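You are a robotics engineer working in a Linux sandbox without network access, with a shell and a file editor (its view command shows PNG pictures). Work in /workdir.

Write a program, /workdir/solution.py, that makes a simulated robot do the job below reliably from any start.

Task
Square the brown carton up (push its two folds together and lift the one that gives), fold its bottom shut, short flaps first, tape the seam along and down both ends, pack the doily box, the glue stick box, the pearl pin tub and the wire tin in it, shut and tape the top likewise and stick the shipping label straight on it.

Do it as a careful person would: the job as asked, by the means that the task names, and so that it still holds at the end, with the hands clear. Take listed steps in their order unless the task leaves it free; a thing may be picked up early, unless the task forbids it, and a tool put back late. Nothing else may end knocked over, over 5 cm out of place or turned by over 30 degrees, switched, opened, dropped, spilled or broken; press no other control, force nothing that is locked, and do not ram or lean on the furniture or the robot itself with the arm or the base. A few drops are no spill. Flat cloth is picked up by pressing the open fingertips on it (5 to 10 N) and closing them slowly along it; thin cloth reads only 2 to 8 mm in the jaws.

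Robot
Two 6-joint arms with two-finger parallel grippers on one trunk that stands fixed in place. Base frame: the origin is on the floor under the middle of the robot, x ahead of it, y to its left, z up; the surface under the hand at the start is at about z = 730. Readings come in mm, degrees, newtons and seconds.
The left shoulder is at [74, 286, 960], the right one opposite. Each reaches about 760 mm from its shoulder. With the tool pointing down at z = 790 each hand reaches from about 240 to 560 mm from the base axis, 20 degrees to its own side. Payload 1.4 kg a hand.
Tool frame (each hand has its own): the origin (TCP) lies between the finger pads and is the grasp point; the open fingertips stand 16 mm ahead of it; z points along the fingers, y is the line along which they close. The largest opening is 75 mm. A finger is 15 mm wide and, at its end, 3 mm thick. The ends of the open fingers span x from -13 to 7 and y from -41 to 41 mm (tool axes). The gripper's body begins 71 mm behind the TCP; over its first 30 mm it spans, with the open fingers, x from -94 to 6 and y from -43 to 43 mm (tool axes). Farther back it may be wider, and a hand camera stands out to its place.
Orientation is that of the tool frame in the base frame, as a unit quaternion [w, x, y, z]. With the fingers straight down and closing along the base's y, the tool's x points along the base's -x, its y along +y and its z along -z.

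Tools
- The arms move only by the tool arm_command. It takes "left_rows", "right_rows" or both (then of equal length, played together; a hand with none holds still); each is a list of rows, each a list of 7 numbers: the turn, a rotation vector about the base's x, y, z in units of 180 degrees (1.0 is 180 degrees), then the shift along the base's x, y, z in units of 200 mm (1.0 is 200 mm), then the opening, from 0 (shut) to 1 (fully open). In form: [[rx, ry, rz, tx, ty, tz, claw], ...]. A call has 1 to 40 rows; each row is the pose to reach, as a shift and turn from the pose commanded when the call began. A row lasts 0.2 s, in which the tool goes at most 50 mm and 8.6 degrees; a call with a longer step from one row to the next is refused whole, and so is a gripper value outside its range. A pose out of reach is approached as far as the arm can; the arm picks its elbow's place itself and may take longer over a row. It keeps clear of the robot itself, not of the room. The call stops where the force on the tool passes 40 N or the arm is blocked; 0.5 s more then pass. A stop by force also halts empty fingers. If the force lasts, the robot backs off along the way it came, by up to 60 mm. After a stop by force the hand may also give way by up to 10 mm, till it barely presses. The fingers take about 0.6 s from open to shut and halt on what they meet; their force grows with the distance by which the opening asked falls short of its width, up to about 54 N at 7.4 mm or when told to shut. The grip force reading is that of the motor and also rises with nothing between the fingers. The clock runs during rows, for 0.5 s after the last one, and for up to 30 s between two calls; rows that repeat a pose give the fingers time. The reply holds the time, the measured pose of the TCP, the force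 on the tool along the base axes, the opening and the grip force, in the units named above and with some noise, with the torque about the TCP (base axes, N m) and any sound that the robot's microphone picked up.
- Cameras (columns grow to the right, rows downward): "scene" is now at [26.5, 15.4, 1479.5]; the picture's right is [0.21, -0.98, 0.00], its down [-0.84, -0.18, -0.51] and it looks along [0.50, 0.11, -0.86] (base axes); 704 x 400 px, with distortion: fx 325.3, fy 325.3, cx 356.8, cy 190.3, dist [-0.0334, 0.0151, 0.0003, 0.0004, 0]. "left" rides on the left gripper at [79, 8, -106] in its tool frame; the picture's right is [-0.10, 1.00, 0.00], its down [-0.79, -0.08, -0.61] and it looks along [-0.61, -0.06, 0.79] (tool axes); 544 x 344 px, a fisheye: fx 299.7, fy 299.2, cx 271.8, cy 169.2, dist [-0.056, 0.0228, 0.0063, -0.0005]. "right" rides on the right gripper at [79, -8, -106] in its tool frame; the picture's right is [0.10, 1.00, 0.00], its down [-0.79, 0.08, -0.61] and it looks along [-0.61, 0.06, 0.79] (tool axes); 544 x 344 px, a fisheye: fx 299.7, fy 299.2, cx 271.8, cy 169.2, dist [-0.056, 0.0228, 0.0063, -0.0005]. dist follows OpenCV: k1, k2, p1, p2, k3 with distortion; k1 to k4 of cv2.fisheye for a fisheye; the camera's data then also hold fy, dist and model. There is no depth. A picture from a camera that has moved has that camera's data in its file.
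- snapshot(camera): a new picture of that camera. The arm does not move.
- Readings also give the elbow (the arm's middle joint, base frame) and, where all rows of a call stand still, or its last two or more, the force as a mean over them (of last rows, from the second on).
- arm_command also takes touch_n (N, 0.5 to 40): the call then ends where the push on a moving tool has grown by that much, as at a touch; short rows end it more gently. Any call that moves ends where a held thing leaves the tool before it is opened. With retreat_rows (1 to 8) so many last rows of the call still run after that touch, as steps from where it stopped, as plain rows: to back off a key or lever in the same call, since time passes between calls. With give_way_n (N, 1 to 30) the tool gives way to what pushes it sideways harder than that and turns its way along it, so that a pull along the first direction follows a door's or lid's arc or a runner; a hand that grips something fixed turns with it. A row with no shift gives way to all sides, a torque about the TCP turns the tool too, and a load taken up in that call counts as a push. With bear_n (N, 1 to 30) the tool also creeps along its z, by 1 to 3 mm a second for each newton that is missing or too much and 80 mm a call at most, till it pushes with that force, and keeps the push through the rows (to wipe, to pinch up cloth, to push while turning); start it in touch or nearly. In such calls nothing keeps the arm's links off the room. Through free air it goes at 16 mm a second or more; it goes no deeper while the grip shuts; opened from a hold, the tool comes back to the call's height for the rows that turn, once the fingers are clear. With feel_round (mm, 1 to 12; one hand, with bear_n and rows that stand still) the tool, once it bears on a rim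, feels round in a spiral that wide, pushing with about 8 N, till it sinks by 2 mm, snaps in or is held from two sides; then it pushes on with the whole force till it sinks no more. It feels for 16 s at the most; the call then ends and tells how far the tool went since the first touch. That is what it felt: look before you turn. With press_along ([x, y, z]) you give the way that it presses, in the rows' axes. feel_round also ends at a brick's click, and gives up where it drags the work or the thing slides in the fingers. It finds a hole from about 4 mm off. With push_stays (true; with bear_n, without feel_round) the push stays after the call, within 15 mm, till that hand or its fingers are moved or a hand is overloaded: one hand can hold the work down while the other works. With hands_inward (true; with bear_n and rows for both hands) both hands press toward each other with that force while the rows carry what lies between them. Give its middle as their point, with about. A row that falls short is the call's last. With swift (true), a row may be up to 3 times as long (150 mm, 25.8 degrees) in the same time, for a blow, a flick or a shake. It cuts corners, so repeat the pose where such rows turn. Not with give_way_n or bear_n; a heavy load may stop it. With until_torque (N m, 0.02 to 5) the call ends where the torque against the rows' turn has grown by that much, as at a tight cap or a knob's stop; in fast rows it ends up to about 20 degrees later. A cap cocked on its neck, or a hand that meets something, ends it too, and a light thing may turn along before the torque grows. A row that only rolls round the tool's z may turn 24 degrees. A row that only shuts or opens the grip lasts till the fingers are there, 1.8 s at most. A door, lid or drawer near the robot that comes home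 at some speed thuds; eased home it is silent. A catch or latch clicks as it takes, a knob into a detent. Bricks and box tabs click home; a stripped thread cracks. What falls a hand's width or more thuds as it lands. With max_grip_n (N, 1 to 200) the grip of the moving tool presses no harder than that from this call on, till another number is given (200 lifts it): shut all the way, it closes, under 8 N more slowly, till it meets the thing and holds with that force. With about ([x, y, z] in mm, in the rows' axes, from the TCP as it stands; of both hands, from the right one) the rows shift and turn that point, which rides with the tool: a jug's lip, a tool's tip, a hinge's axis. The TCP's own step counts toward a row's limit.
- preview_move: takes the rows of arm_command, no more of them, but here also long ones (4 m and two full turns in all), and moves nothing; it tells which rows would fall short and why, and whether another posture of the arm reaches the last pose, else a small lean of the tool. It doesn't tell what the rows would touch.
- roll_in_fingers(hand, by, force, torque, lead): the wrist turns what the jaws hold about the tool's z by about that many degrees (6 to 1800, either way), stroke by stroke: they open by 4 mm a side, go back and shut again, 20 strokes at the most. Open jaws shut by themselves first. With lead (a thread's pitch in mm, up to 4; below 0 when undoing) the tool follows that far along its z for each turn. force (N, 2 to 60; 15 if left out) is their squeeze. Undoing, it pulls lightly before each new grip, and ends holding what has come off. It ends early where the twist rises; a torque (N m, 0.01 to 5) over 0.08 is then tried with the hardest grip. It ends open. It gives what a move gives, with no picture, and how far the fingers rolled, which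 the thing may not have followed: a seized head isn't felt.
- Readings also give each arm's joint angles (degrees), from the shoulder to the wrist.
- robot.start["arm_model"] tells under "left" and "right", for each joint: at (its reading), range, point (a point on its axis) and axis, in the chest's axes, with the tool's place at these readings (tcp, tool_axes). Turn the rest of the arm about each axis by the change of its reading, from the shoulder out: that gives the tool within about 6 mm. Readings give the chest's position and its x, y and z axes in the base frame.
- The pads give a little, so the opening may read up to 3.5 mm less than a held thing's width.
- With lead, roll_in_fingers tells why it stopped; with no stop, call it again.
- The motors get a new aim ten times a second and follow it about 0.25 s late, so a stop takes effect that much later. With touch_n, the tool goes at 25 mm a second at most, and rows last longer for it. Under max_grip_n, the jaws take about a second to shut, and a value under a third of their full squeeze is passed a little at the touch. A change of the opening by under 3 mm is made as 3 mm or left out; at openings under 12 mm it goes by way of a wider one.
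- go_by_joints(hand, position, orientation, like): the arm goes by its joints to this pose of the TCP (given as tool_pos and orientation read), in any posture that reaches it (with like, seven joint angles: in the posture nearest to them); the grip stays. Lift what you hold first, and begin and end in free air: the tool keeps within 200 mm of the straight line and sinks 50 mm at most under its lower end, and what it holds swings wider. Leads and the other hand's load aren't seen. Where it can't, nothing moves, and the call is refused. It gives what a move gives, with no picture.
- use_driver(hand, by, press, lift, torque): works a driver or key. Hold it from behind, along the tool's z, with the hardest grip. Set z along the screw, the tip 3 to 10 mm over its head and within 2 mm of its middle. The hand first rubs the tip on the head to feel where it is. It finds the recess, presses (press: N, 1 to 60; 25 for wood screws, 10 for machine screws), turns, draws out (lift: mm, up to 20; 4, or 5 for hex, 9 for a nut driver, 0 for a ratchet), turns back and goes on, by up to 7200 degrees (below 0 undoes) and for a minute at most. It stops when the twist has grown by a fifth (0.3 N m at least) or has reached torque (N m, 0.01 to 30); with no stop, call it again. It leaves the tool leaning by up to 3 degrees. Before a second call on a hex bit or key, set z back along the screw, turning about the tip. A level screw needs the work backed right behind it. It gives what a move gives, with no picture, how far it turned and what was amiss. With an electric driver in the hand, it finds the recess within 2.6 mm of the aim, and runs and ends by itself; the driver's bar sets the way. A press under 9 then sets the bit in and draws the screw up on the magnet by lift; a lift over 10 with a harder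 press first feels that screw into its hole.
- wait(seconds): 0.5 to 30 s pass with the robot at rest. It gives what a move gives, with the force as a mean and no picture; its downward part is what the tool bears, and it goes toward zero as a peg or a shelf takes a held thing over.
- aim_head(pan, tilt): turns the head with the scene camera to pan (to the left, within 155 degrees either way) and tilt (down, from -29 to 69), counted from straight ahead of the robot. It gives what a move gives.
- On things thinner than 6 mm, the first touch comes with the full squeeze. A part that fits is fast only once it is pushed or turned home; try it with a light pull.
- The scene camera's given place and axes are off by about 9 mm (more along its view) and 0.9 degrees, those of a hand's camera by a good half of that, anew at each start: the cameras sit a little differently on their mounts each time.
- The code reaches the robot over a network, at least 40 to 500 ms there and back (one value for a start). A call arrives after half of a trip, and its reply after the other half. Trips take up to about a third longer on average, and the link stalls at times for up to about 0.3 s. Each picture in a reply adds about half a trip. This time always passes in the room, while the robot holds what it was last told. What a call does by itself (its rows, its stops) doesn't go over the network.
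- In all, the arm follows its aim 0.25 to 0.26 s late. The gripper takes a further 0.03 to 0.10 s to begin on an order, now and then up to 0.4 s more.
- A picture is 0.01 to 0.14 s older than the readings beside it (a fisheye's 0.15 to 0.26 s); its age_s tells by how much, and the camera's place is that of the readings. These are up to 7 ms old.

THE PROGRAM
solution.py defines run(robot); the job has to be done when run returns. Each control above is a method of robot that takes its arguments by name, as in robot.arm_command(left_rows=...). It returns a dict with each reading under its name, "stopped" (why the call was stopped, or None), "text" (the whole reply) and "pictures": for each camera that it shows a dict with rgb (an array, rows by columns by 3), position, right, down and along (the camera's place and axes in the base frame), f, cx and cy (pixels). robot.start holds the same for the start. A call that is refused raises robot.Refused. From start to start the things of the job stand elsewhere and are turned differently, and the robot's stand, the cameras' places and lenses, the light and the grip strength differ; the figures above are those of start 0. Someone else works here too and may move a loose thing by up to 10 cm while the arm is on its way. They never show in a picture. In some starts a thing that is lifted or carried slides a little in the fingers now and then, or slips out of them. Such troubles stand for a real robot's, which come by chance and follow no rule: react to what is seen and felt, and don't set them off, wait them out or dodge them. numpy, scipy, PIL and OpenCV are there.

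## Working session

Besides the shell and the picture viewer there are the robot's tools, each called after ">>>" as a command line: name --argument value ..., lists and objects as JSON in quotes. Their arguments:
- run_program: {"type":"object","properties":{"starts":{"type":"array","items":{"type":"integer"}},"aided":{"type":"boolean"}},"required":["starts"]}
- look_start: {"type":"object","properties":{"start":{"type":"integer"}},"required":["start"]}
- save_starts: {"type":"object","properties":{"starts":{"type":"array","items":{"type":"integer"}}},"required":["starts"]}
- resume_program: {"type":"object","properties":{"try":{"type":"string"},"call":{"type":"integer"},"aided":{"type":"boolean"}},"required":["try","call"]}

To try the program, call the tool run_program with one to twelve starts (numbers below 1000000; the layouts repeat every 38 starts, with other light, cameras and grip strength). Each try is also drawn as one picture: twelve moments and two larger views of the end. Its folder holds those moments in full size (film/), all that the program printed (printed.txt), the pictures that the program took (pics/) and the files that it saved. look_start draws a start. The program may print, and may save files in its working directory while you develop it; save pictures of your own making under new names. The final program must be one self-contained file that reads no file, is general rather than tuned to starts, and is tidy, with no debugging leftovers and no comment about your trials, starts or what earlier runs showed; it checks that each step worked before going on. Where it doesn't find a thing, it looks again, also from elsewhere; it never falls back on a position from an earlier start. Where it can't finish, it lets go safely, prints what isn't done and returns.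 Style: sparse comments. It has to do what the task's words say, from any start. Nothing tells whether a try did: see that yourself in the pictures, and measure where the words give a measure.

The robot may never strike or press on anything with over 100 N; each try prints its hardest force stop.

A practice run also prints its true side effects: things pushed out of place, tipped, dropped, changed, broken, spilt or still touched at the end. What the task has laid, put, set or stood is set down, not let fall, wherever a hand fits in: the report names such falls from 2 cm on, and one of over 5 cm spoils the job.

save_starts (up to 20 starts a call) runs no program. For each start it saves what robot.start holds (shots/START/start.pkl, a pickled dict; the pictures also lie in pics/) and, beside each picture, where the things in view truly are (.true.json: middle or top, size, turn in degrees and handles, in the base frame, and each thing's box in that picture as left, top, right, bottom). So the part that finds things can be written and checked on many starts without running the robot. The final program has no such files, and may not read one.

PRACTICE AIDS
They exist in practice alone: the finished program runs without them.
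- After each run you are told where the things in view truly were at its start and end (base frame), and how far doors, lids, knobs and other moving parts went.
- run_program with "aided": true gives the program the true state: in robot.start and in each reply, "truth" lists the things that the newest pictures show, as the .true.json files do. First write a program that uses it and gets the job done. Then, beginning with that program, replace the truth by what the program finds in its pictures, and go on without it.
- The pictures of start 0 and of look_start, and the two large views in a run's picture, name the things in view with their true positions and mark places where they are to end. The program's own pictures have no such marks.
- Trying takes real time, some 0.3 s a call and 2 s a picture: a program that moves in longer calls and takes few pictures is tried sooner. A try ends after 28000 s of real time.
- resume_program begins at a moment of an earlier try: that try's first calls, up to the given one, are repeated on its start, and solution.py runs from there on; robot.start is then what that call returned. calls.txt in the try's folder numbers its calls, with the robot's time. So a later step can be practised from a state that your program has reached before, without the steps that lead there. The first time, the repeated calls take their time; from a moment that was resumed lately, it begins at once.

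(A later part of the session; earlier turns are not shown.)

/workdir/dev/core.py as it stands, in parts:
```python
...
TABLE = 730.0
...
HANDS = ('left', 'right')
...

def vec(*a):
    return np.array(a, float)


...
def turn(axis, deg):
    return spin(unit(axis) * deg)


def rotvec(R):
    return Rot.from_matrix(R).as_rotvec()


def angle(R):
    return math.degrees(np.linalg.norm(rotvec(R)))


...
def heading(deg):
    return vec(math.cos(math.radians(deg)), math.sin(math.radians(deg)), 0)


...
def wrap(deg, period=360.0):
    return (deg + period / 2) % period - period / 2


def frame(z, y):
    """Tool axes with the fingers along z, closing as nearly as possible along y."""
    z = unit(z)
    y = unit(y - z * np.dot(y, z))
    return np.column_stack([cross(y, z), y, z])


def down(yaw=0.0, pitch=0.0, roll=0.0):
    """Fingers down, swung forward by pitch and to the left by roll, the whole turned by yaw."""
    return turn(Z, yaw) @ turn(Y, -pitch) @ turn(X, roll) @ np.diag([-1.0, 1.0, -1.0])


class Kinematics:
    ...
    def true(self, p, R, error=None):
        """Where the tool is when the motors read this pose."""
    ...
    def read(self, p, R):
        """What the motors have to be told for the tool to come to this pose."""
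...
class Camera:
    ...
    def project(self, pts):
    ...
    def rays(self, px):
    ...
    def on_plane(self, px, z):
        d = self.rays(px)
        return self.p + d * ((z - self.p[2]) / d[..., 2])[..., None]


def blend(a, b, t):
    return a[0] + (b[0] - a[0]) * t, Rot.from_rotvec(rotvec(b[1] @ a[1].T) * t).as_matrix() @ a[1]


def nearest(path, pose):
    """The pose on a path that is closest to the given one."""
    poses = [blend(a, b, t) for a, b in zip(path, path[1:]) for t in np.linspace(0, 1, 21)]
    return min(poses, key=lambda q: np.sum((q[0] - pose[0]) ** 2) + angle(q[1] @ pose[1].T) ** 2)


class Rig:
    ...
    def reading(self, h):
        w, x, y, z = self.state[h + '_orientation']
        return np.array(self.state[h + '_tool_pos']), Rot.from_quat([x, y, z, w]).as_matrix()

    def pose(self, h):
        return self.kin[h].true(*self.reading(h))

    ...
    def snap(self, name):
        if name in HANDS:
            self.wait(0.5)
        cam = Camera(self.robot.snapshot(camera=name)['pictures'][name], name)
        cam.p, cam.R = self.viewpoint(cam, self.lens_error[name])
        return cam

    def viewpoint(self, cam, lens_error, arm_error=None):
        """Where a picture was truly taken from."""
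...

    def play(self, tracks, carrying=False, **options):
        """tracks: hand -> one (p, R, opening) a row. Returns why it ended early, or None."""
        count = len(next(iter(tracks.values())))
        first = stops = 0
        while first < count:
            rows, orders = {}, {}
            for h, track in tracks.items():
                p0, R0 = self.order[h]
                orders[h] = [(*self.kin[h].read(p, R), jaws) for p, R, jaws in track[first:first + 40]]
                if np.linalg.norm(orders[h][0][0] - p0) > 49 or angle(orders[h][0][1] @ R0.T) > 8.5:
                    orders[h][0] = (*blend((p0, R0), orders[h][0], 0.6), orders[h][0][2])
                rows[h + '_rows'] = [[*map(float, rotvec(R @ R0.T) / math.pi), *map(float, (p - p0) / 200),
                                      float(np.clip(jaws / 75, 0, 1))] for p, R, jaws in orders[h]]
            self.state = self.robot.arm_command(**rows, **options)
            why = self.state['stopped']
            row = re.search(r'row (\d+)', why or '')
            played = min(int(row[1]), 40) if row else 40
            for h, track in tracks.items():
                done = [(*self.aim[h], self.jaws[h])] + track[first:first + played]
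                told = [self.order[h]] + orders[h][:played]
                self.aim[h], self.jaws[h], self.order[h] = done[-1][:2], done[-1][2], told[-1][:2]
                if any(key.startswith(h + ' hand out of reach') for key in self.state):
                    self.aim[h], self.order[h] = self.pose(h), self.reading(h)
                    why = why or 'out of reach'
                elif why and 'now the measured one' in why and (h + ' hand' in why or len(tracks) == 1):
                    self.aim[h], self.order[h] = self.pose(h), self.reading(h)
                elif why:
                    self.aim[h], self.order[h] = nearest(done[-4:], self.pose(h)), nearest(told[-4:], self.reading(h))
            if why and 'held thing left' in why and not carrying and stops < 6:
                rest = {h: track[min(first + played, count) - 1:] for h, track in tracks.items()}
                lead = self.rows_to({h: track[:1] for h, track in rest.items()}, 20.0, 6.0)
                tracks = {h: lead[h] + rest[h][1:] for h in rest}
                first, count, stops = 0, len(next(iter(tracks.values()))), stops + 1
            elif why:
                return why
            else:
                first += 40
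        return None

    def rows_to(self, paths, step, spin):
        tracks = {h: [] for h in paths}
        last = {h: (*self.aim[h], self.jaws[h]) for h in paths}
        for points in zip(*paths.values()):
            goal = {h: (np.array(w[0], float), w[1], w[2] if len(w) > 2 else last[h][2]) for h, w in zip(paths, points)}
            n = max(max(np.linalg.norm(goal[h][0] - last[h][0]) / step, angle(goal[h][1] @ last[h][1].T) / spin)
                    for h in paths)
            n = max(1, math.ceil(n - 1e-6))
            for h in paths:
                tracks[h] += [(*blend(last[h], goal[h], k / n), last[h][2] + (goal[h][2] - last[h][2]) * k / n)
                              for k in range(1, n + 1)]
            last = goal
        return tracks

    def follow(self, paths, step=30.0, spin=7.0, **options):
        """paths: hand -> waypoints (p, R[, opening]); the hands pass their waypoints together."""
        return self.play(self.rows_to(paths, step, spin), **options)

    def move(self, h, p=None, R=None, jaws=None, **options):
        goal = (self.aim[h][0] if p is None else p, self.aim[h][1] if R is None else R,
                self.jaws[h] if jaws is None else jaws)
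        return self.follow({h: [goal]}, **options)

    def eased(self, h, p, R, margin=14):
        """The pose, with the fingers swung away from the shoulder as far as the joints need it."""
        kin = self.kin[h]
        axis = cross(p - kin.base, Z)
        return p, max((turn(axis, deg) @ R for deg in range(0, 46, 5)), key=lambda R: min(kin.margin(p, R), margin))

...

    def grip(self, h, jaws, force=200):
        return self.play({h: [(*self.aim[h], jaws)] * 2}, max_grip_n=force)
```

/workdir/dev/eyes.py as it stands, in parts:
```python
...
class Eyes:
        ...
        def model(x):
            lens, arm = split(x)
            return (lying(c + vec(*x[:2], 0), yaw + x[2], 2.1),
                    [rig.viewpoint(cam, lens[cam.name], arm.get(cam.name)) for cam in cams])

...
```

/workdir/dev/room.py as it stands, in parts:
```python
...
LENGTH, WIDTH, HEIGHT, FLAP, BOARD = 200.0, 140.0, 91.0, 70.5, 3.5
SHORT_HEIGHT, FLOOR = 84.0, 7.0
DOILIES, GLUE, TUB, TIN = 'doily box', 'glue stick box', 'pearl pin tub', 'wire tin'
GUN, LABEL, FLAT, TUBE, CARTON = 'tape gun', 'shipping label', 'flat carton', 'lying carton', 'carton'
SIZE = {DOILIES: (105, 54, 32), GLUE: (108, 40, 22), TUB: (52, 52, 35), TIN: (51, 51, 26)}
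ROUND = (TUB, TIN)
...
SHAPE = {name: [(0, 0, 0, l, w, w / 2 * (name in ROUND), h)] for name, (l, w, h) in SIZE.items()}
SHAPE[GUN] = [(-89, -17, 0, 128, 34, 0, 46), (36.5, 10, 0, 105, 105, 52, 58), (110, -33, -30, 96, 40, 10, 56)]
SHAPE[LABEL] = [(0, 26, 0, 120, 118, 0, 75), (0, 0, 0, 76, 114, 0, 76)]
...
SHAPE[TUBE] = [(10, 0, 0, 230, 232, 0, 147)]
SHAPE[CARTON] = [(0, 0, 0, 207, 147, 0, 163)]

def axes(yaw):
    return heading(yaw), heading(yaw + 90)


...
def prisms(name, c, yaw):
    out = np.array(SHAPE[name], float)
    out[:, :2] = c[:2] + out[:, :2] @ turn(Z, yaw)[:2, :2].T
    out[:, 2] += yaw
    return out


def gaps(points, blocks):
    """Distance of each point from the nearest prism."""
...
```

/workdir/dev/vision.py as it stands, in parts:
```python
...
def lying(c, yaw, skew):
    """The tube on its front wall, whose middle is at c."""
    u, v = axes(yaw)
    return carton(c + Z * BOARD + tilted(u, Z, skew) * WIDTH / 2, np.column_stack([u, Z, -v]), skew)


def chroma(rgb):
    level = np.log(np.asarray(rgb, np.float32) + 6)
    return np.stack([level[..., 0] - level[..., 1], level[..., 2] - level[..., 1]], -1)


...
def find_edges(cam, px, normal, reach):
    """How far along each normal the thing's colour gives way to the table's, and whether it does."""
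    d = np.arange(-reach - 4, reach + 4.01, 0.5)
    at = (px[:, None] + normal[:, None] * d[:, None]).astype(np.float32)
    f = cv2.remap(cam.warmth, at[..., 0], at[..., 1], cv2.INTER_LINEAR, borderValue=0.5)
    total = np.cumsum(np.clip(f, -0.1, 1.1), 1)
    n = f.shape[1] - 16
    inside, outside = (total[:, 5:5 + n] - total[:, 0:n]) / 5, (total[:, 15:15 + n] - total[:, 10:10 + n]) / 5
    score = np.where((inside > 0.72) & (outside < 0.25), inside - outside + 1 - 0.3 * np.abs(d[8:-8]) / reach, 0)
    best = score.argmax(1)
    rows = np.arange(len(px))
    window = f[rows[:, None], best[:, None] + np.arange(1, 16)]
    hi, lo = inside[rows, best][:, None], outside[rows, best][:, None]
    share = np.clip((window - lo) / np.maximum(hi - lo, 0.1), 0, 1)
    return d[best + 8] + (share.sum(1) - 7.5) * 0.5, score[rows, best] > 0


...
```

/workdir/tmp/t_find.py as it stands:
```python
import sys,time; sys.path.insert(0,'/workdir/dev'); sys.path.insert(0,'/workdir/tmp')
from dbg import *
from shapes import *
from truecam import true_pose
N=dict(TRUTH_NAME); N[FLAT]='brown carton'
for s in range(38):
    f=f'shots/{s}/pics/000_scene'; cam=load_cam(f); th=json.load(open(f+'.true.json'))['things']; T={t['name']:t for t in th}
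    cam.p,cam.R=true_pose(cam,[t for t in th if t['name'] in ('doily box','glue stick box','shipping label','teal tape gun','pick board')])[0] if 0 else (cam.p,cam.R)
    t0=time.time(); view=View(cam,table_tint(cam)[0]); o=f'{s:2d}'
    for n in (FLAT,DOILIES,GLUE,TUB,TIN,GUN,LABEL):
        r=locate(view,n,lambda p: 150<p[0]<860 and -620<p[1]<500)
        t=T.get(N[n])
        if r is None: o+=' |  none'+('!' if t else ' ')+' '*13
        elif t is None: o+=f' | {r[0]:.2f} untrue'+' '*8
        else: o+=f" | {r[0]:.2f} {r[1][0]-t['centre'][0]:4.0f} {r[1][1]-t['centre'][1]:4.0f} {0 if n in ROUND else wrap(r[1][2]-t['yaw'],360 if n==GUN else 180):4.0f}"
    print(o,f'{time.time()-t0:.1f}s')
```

View /workdir/tmp/a.png

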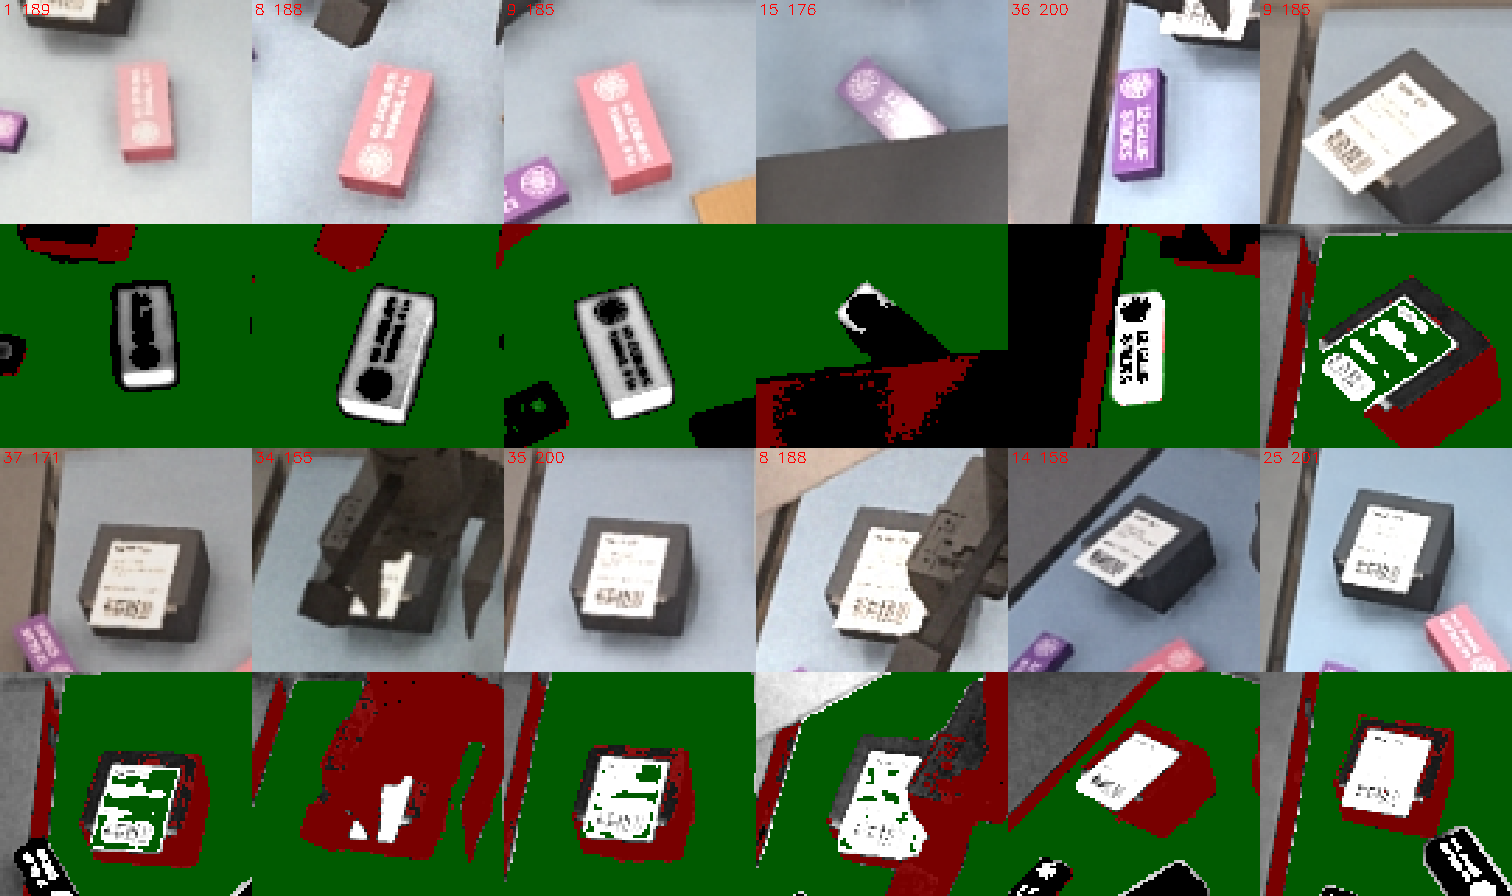

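```bash
cd /workdir && cat > dev/shapes.py <<'E'
from vision import *
from scipy.ndimage import binary_fill_holes, map_coordinates

CELL = 4.0
GRID = np.stack(np.meshgrid(np.arange(60, 960, CELL), np.arange(-720, 640, CELL), [TABLE], indexing='ij'), -1)[:, :, 0]


def block(x, y, length, width, low, high):
    edge = np.linspace(-0.5, 0.5, 5)
    ring = [(a, b) for a in edge for b in edge if max(abs(a), abs(b)) == 0.5]
    return np.array([(x + a * length, y + b * width, z) for a, b in ring for z in (low, high)])


def drum(x, y, radius, low, high):
    return np.array([vec(x, y, z) + heading(a) * radius for a in range(0, 360, 15) for z in (low, high)])


# The convex coloured parts of each thing, in its own frame.
PARTS = {DOILIES: [('pink', block(0, 0, 105, 54, 0, 32))], GLUE: [('purple', block(0, 0, 108, 40, 0, 22))],
         TUB: [('teal', drum(0, 0, 26, 27, 35))], TIN: [('yellow', drum(0, 0, 25.5, 0, 26))],
         GUN: [('teal', drum(36.5, 10, 36.5, 55, 55)), ('teal', block(-90, -17, 127, 20, 11, 47))],
         LABEL: [('white', block(0, 0, 76, 114, 75, 75))] * 2 + [('black', block(0, 26, 110, 108, 75, 75))],
         FLAT: [('card', block(70, 0, 347, 232, 0, 7))]}


def placed(name, x):
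    T, at = turn(Z, x[2]).T, vec(x[0], x[1], TABLE)
    return [(colour, at + pts @ T) for colour, pts in PARTS[name]]


def climb(score, x, steps, finest):
    x, scale = np.array(x, float), 1.0
    best = score(x)
    while scale > finest:
        moved = False
        for step in np.diag(steps)[np.flatnonzero(steps)] * scale:
            for sign in (1, -1):
                while (value := score(x + sign * step)) > best + 1e-3:
                    x, best, moved = x + sign * step, value, True
        scale /= 1 if moved else 2
    return x


def table_tint(cam):
    """The colour of the bare table in this picture and the number of pixels that show it."""
    px = np.stack(np.meshgrid(*(np.arange(0, n, 3) for n in cam.rgb.shape[1::-1])), -1)
    tint = chroma(cv2.blur(cam.rgb, (3, 3)))[::3, ::3]
    good = (cam.rays(px)[..., 2] < -0.2) & (np.abs(cam.on_plane(px, TABLE)[..., :2] - (450, -50)) < (190, 380)).all(2)
    good &= (cam.rgb[::3, ::3].mean(2) > 85) & (np.abs(tint).max(2) < 0.35)
    if good.sum() < 300:
        return np.zeros(2), 0
    warmth = tint[..., 0] - tint[..., 1]
    good &= warmth < np.percentile(warmth[good], 10) + 0.08
    return np.median(tint[good], 0), good.sum()


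class View:
    """The colours in a picture, counted from the table's, for laying outlines over them."""

    def __init__(self, cam, reference):
        self.cam = cam
        self.tint = (chroma(cam.rgb) - reference).astype(np.float32)
        self.light = cam.rgb.mean(2, dtype=np.float32)
        soft = cv2.blur(self.tint, (3, 3))
        self.table = (soft[..., 0] - soft[..., 1] < 0.12) & (np.linalg.norm(soft, axis=2) < 0.2) & (self.light > 70)
        self.level = float(np.median(self.light[self.table])) if self.table.sum() > 500 else 180.0
        self.table &= self.light > self.level / 2
        self.dark = (self.light < self.level * 0.55) & (np.linalg.norm(soft, axis=2) < 0.36)
        self.shares, self.sums = {}, {}

    def share(self, colour):
        """How much of each pixel has this colour; print on it counts with it."""
        if colour not in self.shares:
            if colour in ('white', 'black'):
                share = np.clip((self.light / self.level - 0.6) / 0.5, 0, 1) * (np.linalg.norm(self.tint, axis=2) < 0.4)
                share = 1 - share if colour == 'black' else share
            else:
                value, floor = self.measure(colour)
                peak = np.maximum(cv2.dilate(cv2.blur(value, (2, 2)), np.ones((5, 5))), floor)
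                share = np.clip(value / peak * 1.5 - 0.25, 0, 1)
            if colour != 'black':
                solid = (share > 0.5).astype(np.uint8)
                solid = solid if colour == 'white' else cv2.morphologyEx(solid, cv2.MORPH_CLOSE, np.ones((3, 3)))
                solid = solid if colour == 'white' else binary_fill_holes(solid).astype(np.uint8)
                share = np.maximum(share, cv2.erode(solid, np.ones((3, 3))))
            self.shares[colour] = share.astype(np.float32)
        return self.shares[colour]

    def measure(self, colour):
        """A value that is high on this colour, and the least that a clear patch of it has."""
        red, blue = self.tint[..., 0], self.tint[..., 1]
        lit = np.clip(self.light / 25 - 1, 0, 1)
        if colour == 'teal':
            return -red * lit, 0.3
        magenta = np.maximum(0.8 * red + 0.6 * blue, 0) * lit
        warm = np.maximum(0.5 * red - 0.87 * blue, 0) * lit
        weight = (magenta if colour in ('pink', 'purple') else warm) ** 4
        core = cv2.blur(self.tint * weight[..., None], (5, 5)) / (cv2.blur(weight, (5, 5)) + 1e-9)[..., None]
        if colour in ('pink', 'purple'):
            hue = np.degrees(np.arctan2(core[..., 1] + 0.1, core[..., 0] - 0.08))
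            low, high = (-8, 33) if colour == 'pink' else (33, 80)
            return magenta * (low < hue) * (hue < high), 0.2
        hue, strength = np.degrees(np.arctan2(core[..., 1], core[..., 0])), np.linalg.norm(core, axis=2)
        yellow = (-95 < hue) & (hue < -68) & (strength > 0.5)
        if colour == 'yellow':
            return warm * yellow, 0.6
        brown = warm * (-85 < hue) * (hue < -38) * ~yellow * ~self.dark
        return (np.maximum(brown - 0.55, 0), 0.22) if colour == 'tape' else (np.minimum(brown, 0.5), 0.46)

    def inside(self, colour, pts):
        """Within the outline of a convex body: pixels of that colour, pixels that are surely not, and all."""
        if colour not in self.sums:
            share = self.share(colour)
            against = (1 - share) * np.where(self.dark & (colour != 'white'), 0.05, 1)
            self.sums[colour] = [np.cumsum(np.pad(a, 1), 1) for a in (share, against)]
        hull = cv2.convexHull(self.cam.project(pts).astype(np.float32))[:, 0].astype(float)
        hull = np.vstack([hull, hull[:1]])
        along = np.r_[0, np.cumsum(np.linalg.norm(np.diff(hull, axis=0), axis=1))]
        at = np.union1d(along, np.linspace(0, along[-1], int(min(along[-1] / 1.5, 600)) + 2))
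        x, y = (np.interp(at, along, hull[:, k]) for k in (0, 1))
        dy, x, y = np.diff(y), (x[1:] + x[:-1]) / 2, (y[1:] + y[:-1]) / 2
        return vec(*(map_coordinates(a, [y + 1, x + 0.5], order=1, mode='nearest') @ dy for a in self.sums[colour]), x @ dy)

    def cover(self, parts):
        return sum(self.inside(colour, pts) for colour, pts in parts)

    def match(self, model, starts, steps, cost=lambda x: 0.0):
        """The x that puts the parts model(x) best on their colours."""
        def score(x):
            right, wrong, _ = self.cover(model(x))
            return right - wrong - cost(x)

        rough = [climb(score, x, steps, 0.4) for x in starts]
        return climb(score, max(rough, key=score), np.array(steps) / 4, 0.1)

    def blobs(self, colour, height, least=25):
        """The patches of a colour: their place at this height and their pixel count."""
        count, _, stats, middles = cv2.connectedComponentsWithStats((self.share(colour) > 0.5).astype(np.uint8))
        return [(self.cam.on_plane(middles[k], TABLE + height), stats[k, 4]) for k in range(1, count)
                if stats[k, 4] >= least and self.cam.rays(middles[k])[2] < -0.1]

    def plan(self, picture, height=0.0):
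        """The picture as a map of the plane at this height."""
        px = self.cam.project(GRID + Z * height).astype(np.float32)
        ahead = (GRID + Z * height - self.cam.p) @ self.cam.R[:, 2] > 30
        return cv2.remap(picture.astype(np.float32), px[..., 0], px[..., 1], cv2.INTER_LINEAR) * ahead

    def label_starts(self, allowed):
        """Where a white patch of the label's size has black on three sides."""
        white = self.plan(self.share('white'), 75)
        near = GRID[:45, :45] - GRID[22, 22] + Z * TABLE
        best = []
        for yaw in range(-180, 0, 10):
            feeder, label = (gaps(near, part[None]) for part in prisms(LABEL, 0 * Z, yaw))
            paper, rim = label < -2, (label > 4) & (feeder < -4)
            fit = cv2.filter2D(white, -1, paper / paper.sum() - rim / rim.sum()) * allowed(GRID)
            best.append((fit.max(), *GRID.reshape(-1, 3)[fit.argmax(), :2], yaw))
        return [max(best)[1:]]

    def locate(self, name, allowed):
        """The likeliest place (x, y, yaw) of a thing on the table, and its worth from 0 to 1."""
        colour, pts = PARTS[name][0]
        middle = pts.mean(0)
        turns = (0,) if name in ROUND else range(0, 360, 40) if name == GUN else range(-160, 0, 45)
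        if name == LABEL:
            leads = [(self.label_starts(allowed), 1)]
        else:
            leads = [([vec(*(at - turn(Z, yaw) @ middle)[:2], yaw) for yaw in turns], count)
                     for at, count in self.blobs(colour, middle[2]) if allowed(at)]
        found = [(0.0, np.zeros(3))]
        for starts, count in leads:
            if name != LABEL and not 0.25 < count / self.inside(*placed(name, starts[0])[0])[2] < 1.9:
                continue
            x = self.match(lambda x: placed(name, x), starts, (6, 6, 0 if name in ROUND else 6))
            parts = placed(name, x)
            right, wrong, area = self.cover(parts[:1] if name == LABEL else parts)
            explained = min(1, self.inside(*parts[0])[0] / count * 1.15)
            found.append(((right + (area - right - wrong) / 3) / area * explained ** 2, x))
        return max(found, key=lambda f: f[0])
E
python3 - <<'E'
s=open('/workdir/tmp/t_find.py').read()
s=s.replace("r=locate(view,n,lambda p: 150<p[0]<860 and -620<p[1]<500)","r=view.locate(n,lambda p: (np.abs(p[...,:2]-(505,-60))<(355,560)).all(-1)); r=r if r[0] else None")
open('/workdir/tmp/t_find.py','w').write(s)
E
python3 tmp/t_find.py
```

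```text
 0 | 0.98   17    5    0 | 0.96   14   10    0 | 0.92   14   12    1 | 0.94   25    3    0 | 0.88   29    2    0 | 0.89   21    2   -2 | 0.98 -249 -735  -78 0.9s
 1 | 0.99    7  -21    1 | 0.97    5  -17   -1 | 0.94    5  -14    1 | 0.88   16  -25    0 | 0.86   13  -23    0 | 0.87   11  -25   -1 | 0.99    8  -15    0 0.8s
 2 | 0.94   -7   19    0 | 0.97   -6   11   -2 | 0.91   -4   13   -1 | 0.88  -14   14    0 | 0.82  -19   17    0 | 0.83  -16   26   -2 | 0.97   -3   10   -1 1.0s
 3 | 0.96 untrue         | 0.94    1    9   -1 |  none!              | 0.88    2   10    0 | 0.85    4   11    0 | 0.58    3   13   -2 | 0.98    2    9    2 0.7s
 4 | 0.87   20  -23    1 | 0.97   20  -10    0 | 0.95   15   -6    2 | 0.94   31  -21    0 | 0.89   35  -24    0 | 0.91   27  -28   -1 | 0.93   28   -1   -2 0.8s
 5 | 0.97   12   16    1 | 0.91    8   19   -1 | 0.95    8   17    2 | 0.87   18   22    0 | 0.84   18   22    0 | 0.85   20   21    1 | 0.99    5   21   -1 0.7s
 6 | 0.97   -2  -17    0 | 0.93   -1  -11   -2 | 0.90    2  -11   -1 | 0.85   -2  -21    0 | 0.56   -6  -20    0 | 0.41  175  104   52 | 0.95 -237 -251   23 0.7s
 7 | 0.96   -1   -7    0 | 0.97   -0   -4    1 | 0.90    0   -3    1 | 0.88   -1   -6    0 | 0.81    1   -7    0 | 0.82   -1   -6    0 | 0.98    0   -5   -0 0.8s
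 8 | 0.95   99 -103    0 | 0.95   -9  -10    1 | 0.90  -14  -15   -1 | 0.87   -9    0    0 | 0.83  -12    3    0 | 0.86   -2    1    1 | 0.99  -62 -147   -4 0.8s
 9 | 0.96   -8    4    1 | 0.96  -13    5    1 | 0.92  -10    4    0 | 0.88  -12   10    0 | 0.85  -10   10    0 | 0.87   -7   11    0 | 0.97  -17    2    0 0.8s
10 | 0.99    6  -16    0 | 0.98    6   -9    0 | 0.91    6   -8   -1 | 0.91   12  -20    0 | 0.87   16  -25    0 | 0.88    8  -25   -0 | 0.98 -207 -735  -76 0.8s
11 | 0.95    7    7   -1 | 0.97    9    6   -2 | 0.90   13   10   -0 | 0.86    4    5    0 | 0.82    0    5    0 | 0.82   -2   11   -1 | 1.00   12    6    1 0.8s
12 | 0.99   19    3    1 | 0.98   18   12    1 | 0.91   15   13   -1 | 0.92   25    5    0 | 0.88   29    3    0 | 0.90   22    2   -1 | 0.95  132   82  -52 0.8s
13 | 0.96   90 -117    1 | 0.97   15   13    0 | 0.92   24   14    1 | 0.72 -111 -202    0 |  none!              | 0.81 untrue         | 0.97   24   21    2 0.8s
14 | 0.87   19    9   -0 | 0.97   28   12    1 | 0.90   30   17    1 | 0.91   22    6    0 | 0.83   22    3    0 | 0.58   14    6    3 | 0.95   37   12   -1 0.6s
15 | 0.97    4   -8    0 | 0.95    6   -6   -0 | 0.54    3   -7    2 | 0.88    7   -7    0 | 0.84   10   -8    0 | 0.83    6   -8    0 | 0.83    6   -2    0 0.8s
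16 | 0.95   -1    3    0 | 0.96    0    3   -1 | 0.89    3    2   -2 | 0.89  -11    5    0 | 0.81  -13    8    0 | 0.83  -10   14   -1 | 0.88 -173 -726  -73 0.8s
17 | 0.97   -9    6    1 | 0.91  -12    7    2 | 0.91  -14    5    1 | 0.87   -7   10    0 | 0.85   -7   10    0 | 0.86   -6   10    0 | 0.98  -16    6   -0 0.7s
18 | 0.98   19   -7    0 | 0.97   21   -1   -2 | 0.82   23    4   -1 | 0.93   27   -9    0 | 0.54   31  -13    0 | 0.47 untrue         | 0.96   28    4    1 0.6s
19 | 0.97   -1   -0    0 | 0.96   -2   -0   -0 | 0.94   -1   -1   -0 | 0.89   -3   -1    0 | 0.86   -0   -2    0 | 0.86   -4    1   -1 | 0.98    0   -2    2 0.8s
20 | 0.97   -2   -7    1 | 0.95   -1   -5   -0 | 0.91   -2   -6    1 | 0.89    2   -7    0 | 0.86    6  -10    0 | 0.88    1   -8    0 | 0.93 -358 -928  -61 0.8s
21 | 0.96   -3  -22    0 | 0.96   -2  -24   -2 | 0.90   -1  -26   -2 | 0.90  -10  -23    0 | 0.84  -10  -23    0 | 0.86   -9  -16   -0 | 0.90 -239 -797  -84 0.8s
22 | 0.97    4   -4    0 | 0.94    2   -0   -0 | 0.95    1    0    0 | 0.91   10   -5    0 | 0.86   11   -5    0 | 0.85    9   -8    0 | 0.98    2    1    2 0.7s
23 | 0.97    1  -19    1 | 0.96   -3  -13    1 | 0.92   -6  -14    0 | 0.90    5  -15    0 |  none!              | 0.39 untrue         | 0.98   -4  -13   -0 0.7s
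24 | 0.99   25   17    0 | 0.70   29   26    1 | 0.97   25   28   -1 | 0.94   32   16    0 | 0.88   36   14    0 | 0.89   24   16   -2 | 0.95  -78 -111   41 0.7s
25 | 0.99   19   -2    0 | 0.98   22    6   -1 | 0.92   19   10    1 | 0.92   26   -5    0 | 0.86   32   -7    0 | 0.89   21   -6   -1 | 0.96   27   10    1 0.7s
26 | 0.97  -15   -9    0 | 0.95  -15   -7   -2 | 0.92  -17   -7    1 | 0.86  -17   -7    0 | 0.83  -17   -7    0 | 0.86  -15   -6    0 | 0.94 -289 -765  -80 0.8s
27 | 0.93   10  -15    1 | 0.84    8   -9    1 | 0.93    6   -8    0 | 0.90   14  -15    0 |  none!              | 0.42  159  182   54 | 0.88 -262 -290   14 0.7s
28 | 0.95   -3   13    1 | 0.96    1   10   -1 | 0.90   -4   10   -1 | 0.87  -12   19    0 | 0.83   -5   14    0 | 0.83   -4   20    0 | 0.95   -4    8   -0 0.8s
29 | 0.93    6   13    0 | 0.96    4   15    0 | 0.78   -2   13    0 | 0.92    7   13    0 | 0.86   10   13    0 | 0.87    5   15   -0 | 0.95 -272 -747   80 0.7s
30 | 0.95    8   10    0 | 0.96    8    9    0 | 0.91    7   10   -1 | 0.88    6   13    0 | 0.82    6   12    0 | 0.84 untrue         | 0.94    7    8    0 0.9s
31 | 0.98    6   15   -0 | 0.98   12   19   -1 | 0.95   15   25    0 | 0.90    5   10    0 | 0.87    3   10    0 | 0.86   -2   17   -2 | 0.93 -274 -194   81 0.8s
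32 | 0.96   -6   12    2 | 0.88  -10   13    1 | 0.87  -13   10    1 | 0.88   -3   16    0 | 0.87    1   18    0 | 0.86    4   16    2 | 0.98 -185 -931  -82 0.9s
33 | 0.96    6    2    3 | 0.95    5   11   -1 | 0.96    1   12    1 | 0.93   16   -0    0 | 0.88   21   -2    0 | 0.90   14   -7    0 | 0.88 -302 -813  -73 0.8s
34 | 0.98   -7    0    2 | 0.97  -10    4    2 | 0.92  -12    5    1 | 0.89   -3    4    0 | 0.87    1    2    0 | 0.87   -1    1    1 | 0.82   72  112   -2 0.8s
35 | 0.96  -11    3    0 | 0.96  -14    4    0 | 0.92  -15    3    0 | 0.87  -13    6    0 | 0.82  -13    8    0 | 0.85  -11    7   -0 | 0.96  -16    4    0 0.8s
36 | 0.96   -5   -1    0 | 0.96   -9   -3    2 | 0.91   -8   -5    2 | 0.90   -4    0    0 | 0.86   -3   -1    0 | 0.87   -3    1    1 | 0.95 -270 -202  -90 0.9s
37 | 0.94  -18   -6    0 | 0.94  -23   -9    0 | 0.94  -23  -12    1 | 0.85  -26    1    0 | 0.80  -33    5    0 | 0.82  -23    6   -0 | 0.94  -26  -13   -0 0.9s
```

```bash
cd /workdir && python3 - <<'E'
import re
p='dev/core.py'; s=open(p).read()
s=s.replace('''def vec(*a):''','''class Upset(Exception):
    """A step went otherwise than planned and may be tried again."""


class Stuck(Exception):
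    """The job can't go on."""


def vec(*a):''',1)
a=s.index("    def play(self"); b=s.index("    def rows_to(")
s=s[:a]+'''    def play(self, tracks, carrying=False, **options):
        """tracks: hand -> one (p, R, opening) a row. Returns whether it ended at a touch that was asked for."""
        count = len(next(iter(tracks.values())))
        first = stops = 0
        while first < count:
            rows, orders = {}, {}
            for h, track in tracks.items():
                p0, R0 = last = self.order[h]
                orders[h] = []
                for p, R, jaws in track[first:first + 40]:
                    goal = self.kin[h].read(p, R)
                    size = max(np.linalg.norm(goal[0] - last[0]) / 49.5, angle(goal[1] @ last[1].T) / 8.5)
                    last = blend(last, goal, 1 / size) if size > 1 else goal
                    orders[h].append((*last, jaws))
                rows[h + '_rows'] = [[*map(float, rotvec(R @ R0.T) / math.pi), *map(float, (p - p0) / 200),
                                      float(np.clip(jaws / 75, 0, 1))] for p, R, jaws in orders[h]]
            self.state = self.robot.arm_command(**rows, **options)
            why = self.state['stopped']
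            row = re.search(r'row (\\d+)', why or '')
            played = min(int(row[1]), 40) if row else 40
            for h, track in tracks.items():
                done = [(*self.aim[h], self.jaws[h])] + track[first:first + played]
                told = [self.order[h]] + orders[h][:played]
                self.aim[h], self.jaws[h], self.order[h] = done[-1][:2], done[-1][2], told[-1][:2]
                if any(key.startswith(h + ' hand out of reach') for key in self.state):
                    self.aim[h], self.order[h] = self.pose(h), self.reading(h)
                    why = why or 'out of reach'
                elif why and 'now the measured one' in why and (h + ' hand' in why or len(tracks) == 1):
                    self.aim[h], self.order[h] = self.pose(h), self.reading(h)
                elif why:
                    self.aim[h], self.order[h] = nearest(done[-4:], self.pose(h)), nearest(told[-4:], self.reading(h))
            if not why:
                first += 40
            elif 'as much as was asked' in why:
                return True
            elif 'held thing left' in why and not carrying and stops < 6:
                rest = {h: track[min(first + played, count) - 1:] for h, track in tracks.items()}
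                lead = self.rows_to({h: track[:1] for h, track in rest.items()}, 20.0, 6.0)
                tracks = {h: lead[h] + rest[h][1:] for h in rest}
                first, count, stops = 0, len(next(iter(tracks.values()))), stops + 1
            else:
                raise Upset(why)
        return False

'''+s[b:]
s=s.replace('''    def grip(self, h, jaws, force=200):''','''    def lag(self, h):
        """What to add to a goal so that the joints' friction leaves the tool on it."""
        return np.clip(self.aim[h][0] - self.pose(h)[0], -10, 10) * 0.7

    def grip(self, h, jaws, force=200):''')
open(p,'w').write(s)

p='dev/room.py'; s=open(p).read()
s=s.replace("SHAPE[GUN] = [(-89, -17, 0, 128, 34, 0, 46)","SHAPE[GUN] = [(-89, -17, 0, 128, 24, 0, 48)")
s=s.replace("SHAPE[CARTON] = [(0, 0, 0, 207, 147, 0, 163)]","SHAPE[CARTON] = [(0, 0, 0, 207, 147, 0, 165)]\nSHAPE[POSTER] = [(25 + 40 * k, 0, 0, 50, 420, 0, 70 + 70 * k) for k in range(4)]")
s=s.replace("GUN, LABEL, FLAT, TUBE, CARTON = 'tape gun', 'shipping label', 'flat carton', 'lying carton', 'carton'","GUN, LABEL, POSTER = 'tape gun', 'shipping label', 'poster'\nFLAT, TUBE, CARTON = 'flat carton', 'lying carton', 'carton'")
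s=s.replace("SHORT_HEIGHT, FLOOR = 84.0, 7.0","SHORT_HEIGHT, FLOOR = 84.0, 7.0\nTALL, LOW = 161.5, 92.75  # the upper long hinges, with the lower flaps open and shut")
open(p,'w').write(s)

p='dev/vision.py'; s=open(p).read()
s=s.replace('''def chroma(rgb):''','''def upright(c, yaw, skew, level, flaps):
    """The carton with its upper hinges at this level."""
    lower = [0 if level == TALL else 90] * 4
    return carton(c + Z * (level - HEIGHT / 2), turn(Z, yaw), skew, flaps, lower)


def tipped(c, yaw, skew):
    """The carton on a long wall, with its shut end away from the robot."""
    u, v = axes(yaw)
    return carton(c + Z * (WIDTH / 2 + BOARD), np.column_stack([u, Z, -v]), skew, lower=[90] * 4)


def corners(panels):
    signs = np.array([(1, a, b, c) for a in (-1, 1) for b in (-1, 1) for c in (-1, 1)])
    return (signs @ panels).reshape(-1, 3)


def chroma(rgb):''')
s=s.replace("(inside > 0.72) & (outside < 0.25)","(inside > 0.68) & (outside < 0.28)")
open(p,'w').write(s)

p='dev/shapes.py'; s=open(p).read()
a=s.index("def table_tint("); b=s.index("class View:")
s=s[:a]+'''def table_tint(cams):
    """The colour of the bare table in one camera's pictures."""
    tints = []
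    for cam in cams:
        px = np.stack(np.meshgrid(*(np.arange(0, n, 3) for n in cam.rgb.shape[1::-1])), -1)
        tint = chroma(cv2.blur(cam.rgb, (3, 3)))[::3, ::3]
        good = (cam.rays(px)[..., 2] < -0.2) & (np.abs(cam.on_plane(px, TABLE)[..., :2] - (450, -50)) < (220, 400)).all(2)
        tints.append(tint[good & (cam.rgb[::3, ::3].mean(2) > 85) & (np.abs(tint).max(2) < 0.3)])
    tint = np.vstack(tints)
    warmth = tint[:, 0] - tint[:, 1]
    return np.median(tint[warmth < np.percentile(warmth, 10) + 0.08], 0)


def cells(points):
    """The map's row and column of each point."""
    index = np.rint((points[..., :2] - GRID[0, 0, :2]) / CELL).astype(int)
    return tuple(np.moveaxis(np.clip(index, 0, np.array(GRID.shape[:2]) - 1), -1, 0))


def room_in(mask):
    """For each cell of a map, how far it lies inside the mask."""
    return cv2.distanceTransform(np.pad(mask, 1).astype(np.uint8), cv2.DIST_L2, 5)[1:-1, 1:-1] * CELL


'''+s[b:]
s=s.replace("self.table &= self.light > self.level / 2\n","self.table &= (self.light > self.level / 2) & (self.light < 249)\n")
s=s.replace("        self.shares, self.sums = {}, {}\n","        self.shares, self.sums = {}, {}\n        cam.warmth = (self.tint[..., 0] - self.tint[..., 1]) / 0.78\n")
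s=s.replace('''            against = (1 - share) * np.where(self.dark & (colour != 'white'), 0.05, 1)
''','''            bare = cv2.dilate(self.table.astype(np.uint8), np.ones((5, 5))) > 0
            against = (1 - share) * np.where(bare | (colour in ('white', 'black')), 1, np.where(self.dark, 0.05, 0.3))
''')
a=s.index("    def locate(")
s=s[:a]+'''    def worth(self, name, x):
        """From 0 to 1: how well the picture shows the thing at this place."""
        parts = placed(name, x)
        right, wrong, area = self.cover(parts[:1] if name == LABEL else parts)
        if name == LABEL:
            black, _, top = self.inside(*parts[2])
            return right / area * min(1, black / top / 0.36)
        return (right + (area - right - wrong) / 4) / area

    def refine(self, name, starts):
        return self.match(lambda x: placed(name, x), starts, (6, 6, 0 if name in ROUND else 6))

    def locate(self, name, allowed):
        """The likeliest place (x, y, yaw) of a thing on the table, after its worth."""
        if name == LABEL:
            x = self.refine(name, self.label_starts(allowed))
            return self.worth(name, x), x
        colour, pts = PARTS[name][0]
        middle = pts.mean(0)
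        turns = (0,) if name in ROUND else range(0, 360, 40) if name == GUN else range(-160, 0, 45)
        found = [(0.0, np.zeros(3))]
        for at, count in self.blobs(colour, middle[2]):
            starts = [vec(*(at - turn(Z, yaw) @ middle)[:2], yaw) for yaw in turns]
            if allowed(at) and 0.25 < count / self.inside(*placed(name, starts[0])[0])[2] < 1.9:
                x = self.refine(name, starts)
                explained = min(1, self.inside(*placed(name, x)[0])[0] / count * 1.15)
                found.append((self.worth(name, x) * explained ** 2, x))
        worth, x = max(found, key=lambda f: f[0])
        if name == FLAT and wrap(x[2]) > 0:
            x = x + vec(*(heading(x[2]) * WIDTH)[:2], 180)
        return worth, vec(*x[:2], wrap(x[2]))
'''
open(p,'w').write(s)
E
cat > dev/eyes.py <<'E'
from shapes import *

HOME = {'left': (vec(280, 410, 1000), down(0, 15)), 'right': (vec(270, -440, 1000), down(0, 15))}
AHEAD = (0, 60)
ARM_SPREAD = vec(1.2, 0.6, 1, 3, 2, 2, 9, 9, 4, 0.5, 0.5, 1)
LENS_SPREAD = {'scene': vec(9, 9, 12, 0.9, 0.9, 0.9), 'left': vec(5, 5, 6, 0.5, 0.5, 0.5), 'right': vec(5, 5, 6, 0.5, 0.5, 0.5)}
POSTURES = {
    'left': ((350, 140, 890, 20, -25, -40), (260, -90, 870, 10, 10, -45), (250, -90, 950, -5, 5, -20),
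             (300, 90, 850, -60, 30, 0), (370, -120, 850, -80, 50, -10), (380, 140, 870, -80, 25, -15),
             (410, 30, 870, -85, -20, 40), (380, 20, 860, -65, 55, 30)),
    'right': ((360, -110, 850, 35, 55, 25), (330, -210, 880, 30, 10, 25), (260, 150, 920, -45, 35, 45),
              (280, 20, 920, -20, -15, 40), (250, -30, 970, -40, -15, 5), (260, -230, 940, -45, 15, 45),
              (400, -50, 860, -30, 50, 0), (300, -250, 940, 40, 0, -45))}
OPEN, SPRUNG, SHUT = (0, 0, 0, 0), (90, 90, 50, 50), (90, 90, 90, 90)


def place(x):
    return vec(x[0], x[1], TABLE), float(x[2])


def apart(a, b, period=360):
    """Between two places: the distance and the turn."""
    return np.linalg.norm((a[0] - b[0])[:2]), abs(wrap(a[1] - b[1], period))


class Eyes:
    def __init__(self, rig):
        self.rig = rig
        self.head = None
        self.tints = {}
        self.places = {}
        self.bare = self.extent = np.ones(GRID.shape[:2], bool)

    def view(self, name):
        cam = self.rig.snap(name)
        if name not in self.tints:
            self.tints[name] = table_tint([cam])
        return View(cam, self.tints[name])

    def look(self, way=AHEAD):
        if way != self.head:
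            self.head = way
            self.rig.state = self.rig.robot.aim_head(pan=float(way[0]), tilt=float(way[1]))
        return self.view('scene')

    def on_table(self, points):
        return room_in(~self.extent)[cells(points)] < 25

    def blocks(self, *but):
        return np.vstack([prisms(name, *at) for name, at in self.places.items() if name not in but])

    def map_table(self, view):
        """Finds where the table is bare, how far it extends and where the poster stands on it."""
        bare = cv2.morphologyEx((view.plan(view.table) > 0.5).astype(np.uint8), cv2.MORPH_OPEN, np.ones((3, 3)))
        _, patch = cv2.connectedComponents(bare)
        middle = np.bincount(patch[(np.abs(GRID[..., :2] - (450, -50)) < (170, 350)).all(2) & (bare > 0)])
        self.bare = np.isin(patch, np.flatnonzero(middle > 150))
        hull = cv2.convexHull(cv2.findNonZero(self.bare.astype(np.uint8)))
        self.extent = cv2.fillConvexPoly(np.zeros_like(bare), hull, 1) > 0
        pale = view.plan((view.light > 0.8 * view.level) & ~view.table & (np.linalg.norm(view.tint, axis=2) < 0.36)) > 0.5
        pale = cv2.morphologyEx((pale & (room_in(self.extent) > 8)).astype(np.uint8), cv2.MORPH_OPEN, np.ones((3, 3)))
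        count, patch, stats, _ = cv2.connectedComponentsWithStats(pale)
        if count > 1 and stats[1:, 4].max() * CELL ** 2 > 15000:
            pts = GRID[patch == 1 + stats[1:, 4].argmax()]
            yaw = wrap(cv2.minAreaRect(pts[:, :2].astype(np.float32))[2], 90)
            u, v = axes(yaw)
            foot = pts[pts @ u < (pts @ u).min() + 40]
            self.places[POSTER] = u * (foot @ u).min() + v * ((foot @ v).min() + (foot @ v).max()) / 2 + Z * TABLE, yaw

    def note(self, view, name):
        """Looks for a thing in a picture and keeps its place."""
        worth, x = view.locate(name, self.on_table)
        if worth > (0.5 if name == GUN else 0.62):
            self.places[name] = place(x)
            return True
        return False

    def survey(self, names):
        view = self.look()
        self.map_table(view)
        for name in names:
            if not self.note(view, name):
                self.find(name)

    def find(self, name):
        """With the head first, then with the hands' cameras from above."""
        for way in (AHEAD, (30, 55), (-30, 55)):
            if self.note(self.look(way), name):
                return self.places[name]
        for h, side in (('left', 1), ('right', -1))[::1 if name in (DOILIES, GLUE, LABEL) else -1]:
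            for x, y, yaw, pitch in ((420, 280, 0, 5), (470, 130, -20, 0), (330, 300, 0, -25)):
                self.rig.follow({h: [(*self.rig.eased(h, vec(x, y * side, 1030), down(yaw * side, pitch)), 75)]}, step=45)
                if found := self.note(self.view(h), name):
                    break
            self.rig.follow({h: [HOME[h]]}, step=45)
            if found:
                return self.places[name]
        raise Stuck(f"the {name} can't be found")

    def confirm(self, h, name, trust=0.6):
        """Checks with a hand's camera that a thing is still at its place, and corrects that a little."""
        view = self.view(h)
        c, yaw = self.places[name]
        x = view.refine(name, [vec(*c[:2], yaw)])
        right, wrong, area = view.cover(placed(name, x)[:2 if name == LABEL else None])
        shift, turned = apart(place(x), (c, yaw))
        if right < 0.12 * area or wrong > 0.3 * right or shift > 16 or turned > 10:
            raise Upset(f'the {name} has moved')
        self.places[name] = place(vec(*c[:2], yaw) * (1 - trust) + x * trust)
        return self.places[name]

    def calibrate(self):
        """Pictures of the flat carton from many postures tell where the hands and cameras truly are."""
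        rig = self.rig
        c, yaw = self.find(FLAT)
        cams = [self.look(way).cam for way in ((-25, 55), (20, 66), AHEAD)]
        shift = np.clip(c + 70 * heading(yaw) - (380, -80, TABLE), (-30, -70, 0), (50, 60, 0))
        for h in HANDS:
            own = []
            for posture in POSTURES[h]:
                rig.move(h, *rig.eased(h, posture[:3] + shift, down(*posture[3:]), 4), 75, step=45, spin=8)
                own.append(rig.snap(h))
            rig.follow({h: [HOME[h]]}, step=45, spin=8)
            self.tints[h] = table_tint(own)
            cams += [View(cam, self.tints[h]).cam for cam in own]
        if max(apart(self.find(FLAT), (c, yaw))) > 4:
            raise Upset('the carton has moved')
        self.solve(cams, c, yaw)

    def solve(self, cams, c, yaw):
        rig = self.rig
        names = ('scene', *HANDS)
        spread = np.concatenate([vec(30, 30, 10), *(LENS_SPREAD[n] for n in names), ARM_SPREAD, ARM_SPREAD])

        def split(x):
            return dict(zip(names, x[3:21].reshape(3, 6))), dict(zip(HANDS, x[21:].reshape(2, 12)))

        def model(x):
            lens, arm = split(x)
            return (lying(c + vec(*x[:2], 0), yaw + x[2], 2.1),
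                    [rig.viewpoint(cam, lens[cam.name], arm.get(cam.name)) for cam in cams])

        x, share = fit(cams, model, np.zeros(45), lambda x: x / spread, (80, 55, 35, 20, 12, 6, 3, 3))
        if share < 0.25:
            raise Upset("the pictures of the carton don't agree")
        rig.lens_error, arm = split(x)
        for h in HANDS:
            rig.kin[h].error = arm[h]
            rig.aim[h] = rig.kin[h].true(*rig.order[h])
        return x, share

    def carton(self, shape, guesses, loose=(), view=None):
        """Fits shape(c, yaw, skew, further values) to the head's picture.

        guesses: (c, yaw, skew) to begin from; loose: the further values as they are expected.
        Returns c, yaw, skew, these values and how well the outline agrees (0 to 1).
        """
        view = view or self.look()

        def model(x):
            return [('card', corners(shape(*place(x), x[3], *([x[4:]] if len(loose) else []))))]

        def cost(x):
            return np.sum((x[4:] - loose) ** 2) / 60 + 50 * max(0, 2 - x[3])

        starts = [vec(*c[:2], yaw, skew, *loose) for c, yaw, skew in guesses]
        x = view.match(model, starts, (8, 8, 5, 6) + (0,) * len(loose), cost)
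        if len(loose):
            x = view.match(model, [x], (2, 2, 1, 2) + (8,) * len(loose), cost)
        pts = model(x)[0][1]
        right, wrong, area = view.inside('card', pts)
        middle = pts.mean(0)
        spill = view.inside('card', middle + (pts - middle) * 1.15)[0] - right
        return *place(x), x[3], x[4:], 1 - (wrong + spill) / (0.2 * area) if right > 0.25 * area else 0.0
E
```

```text
(no output)
```

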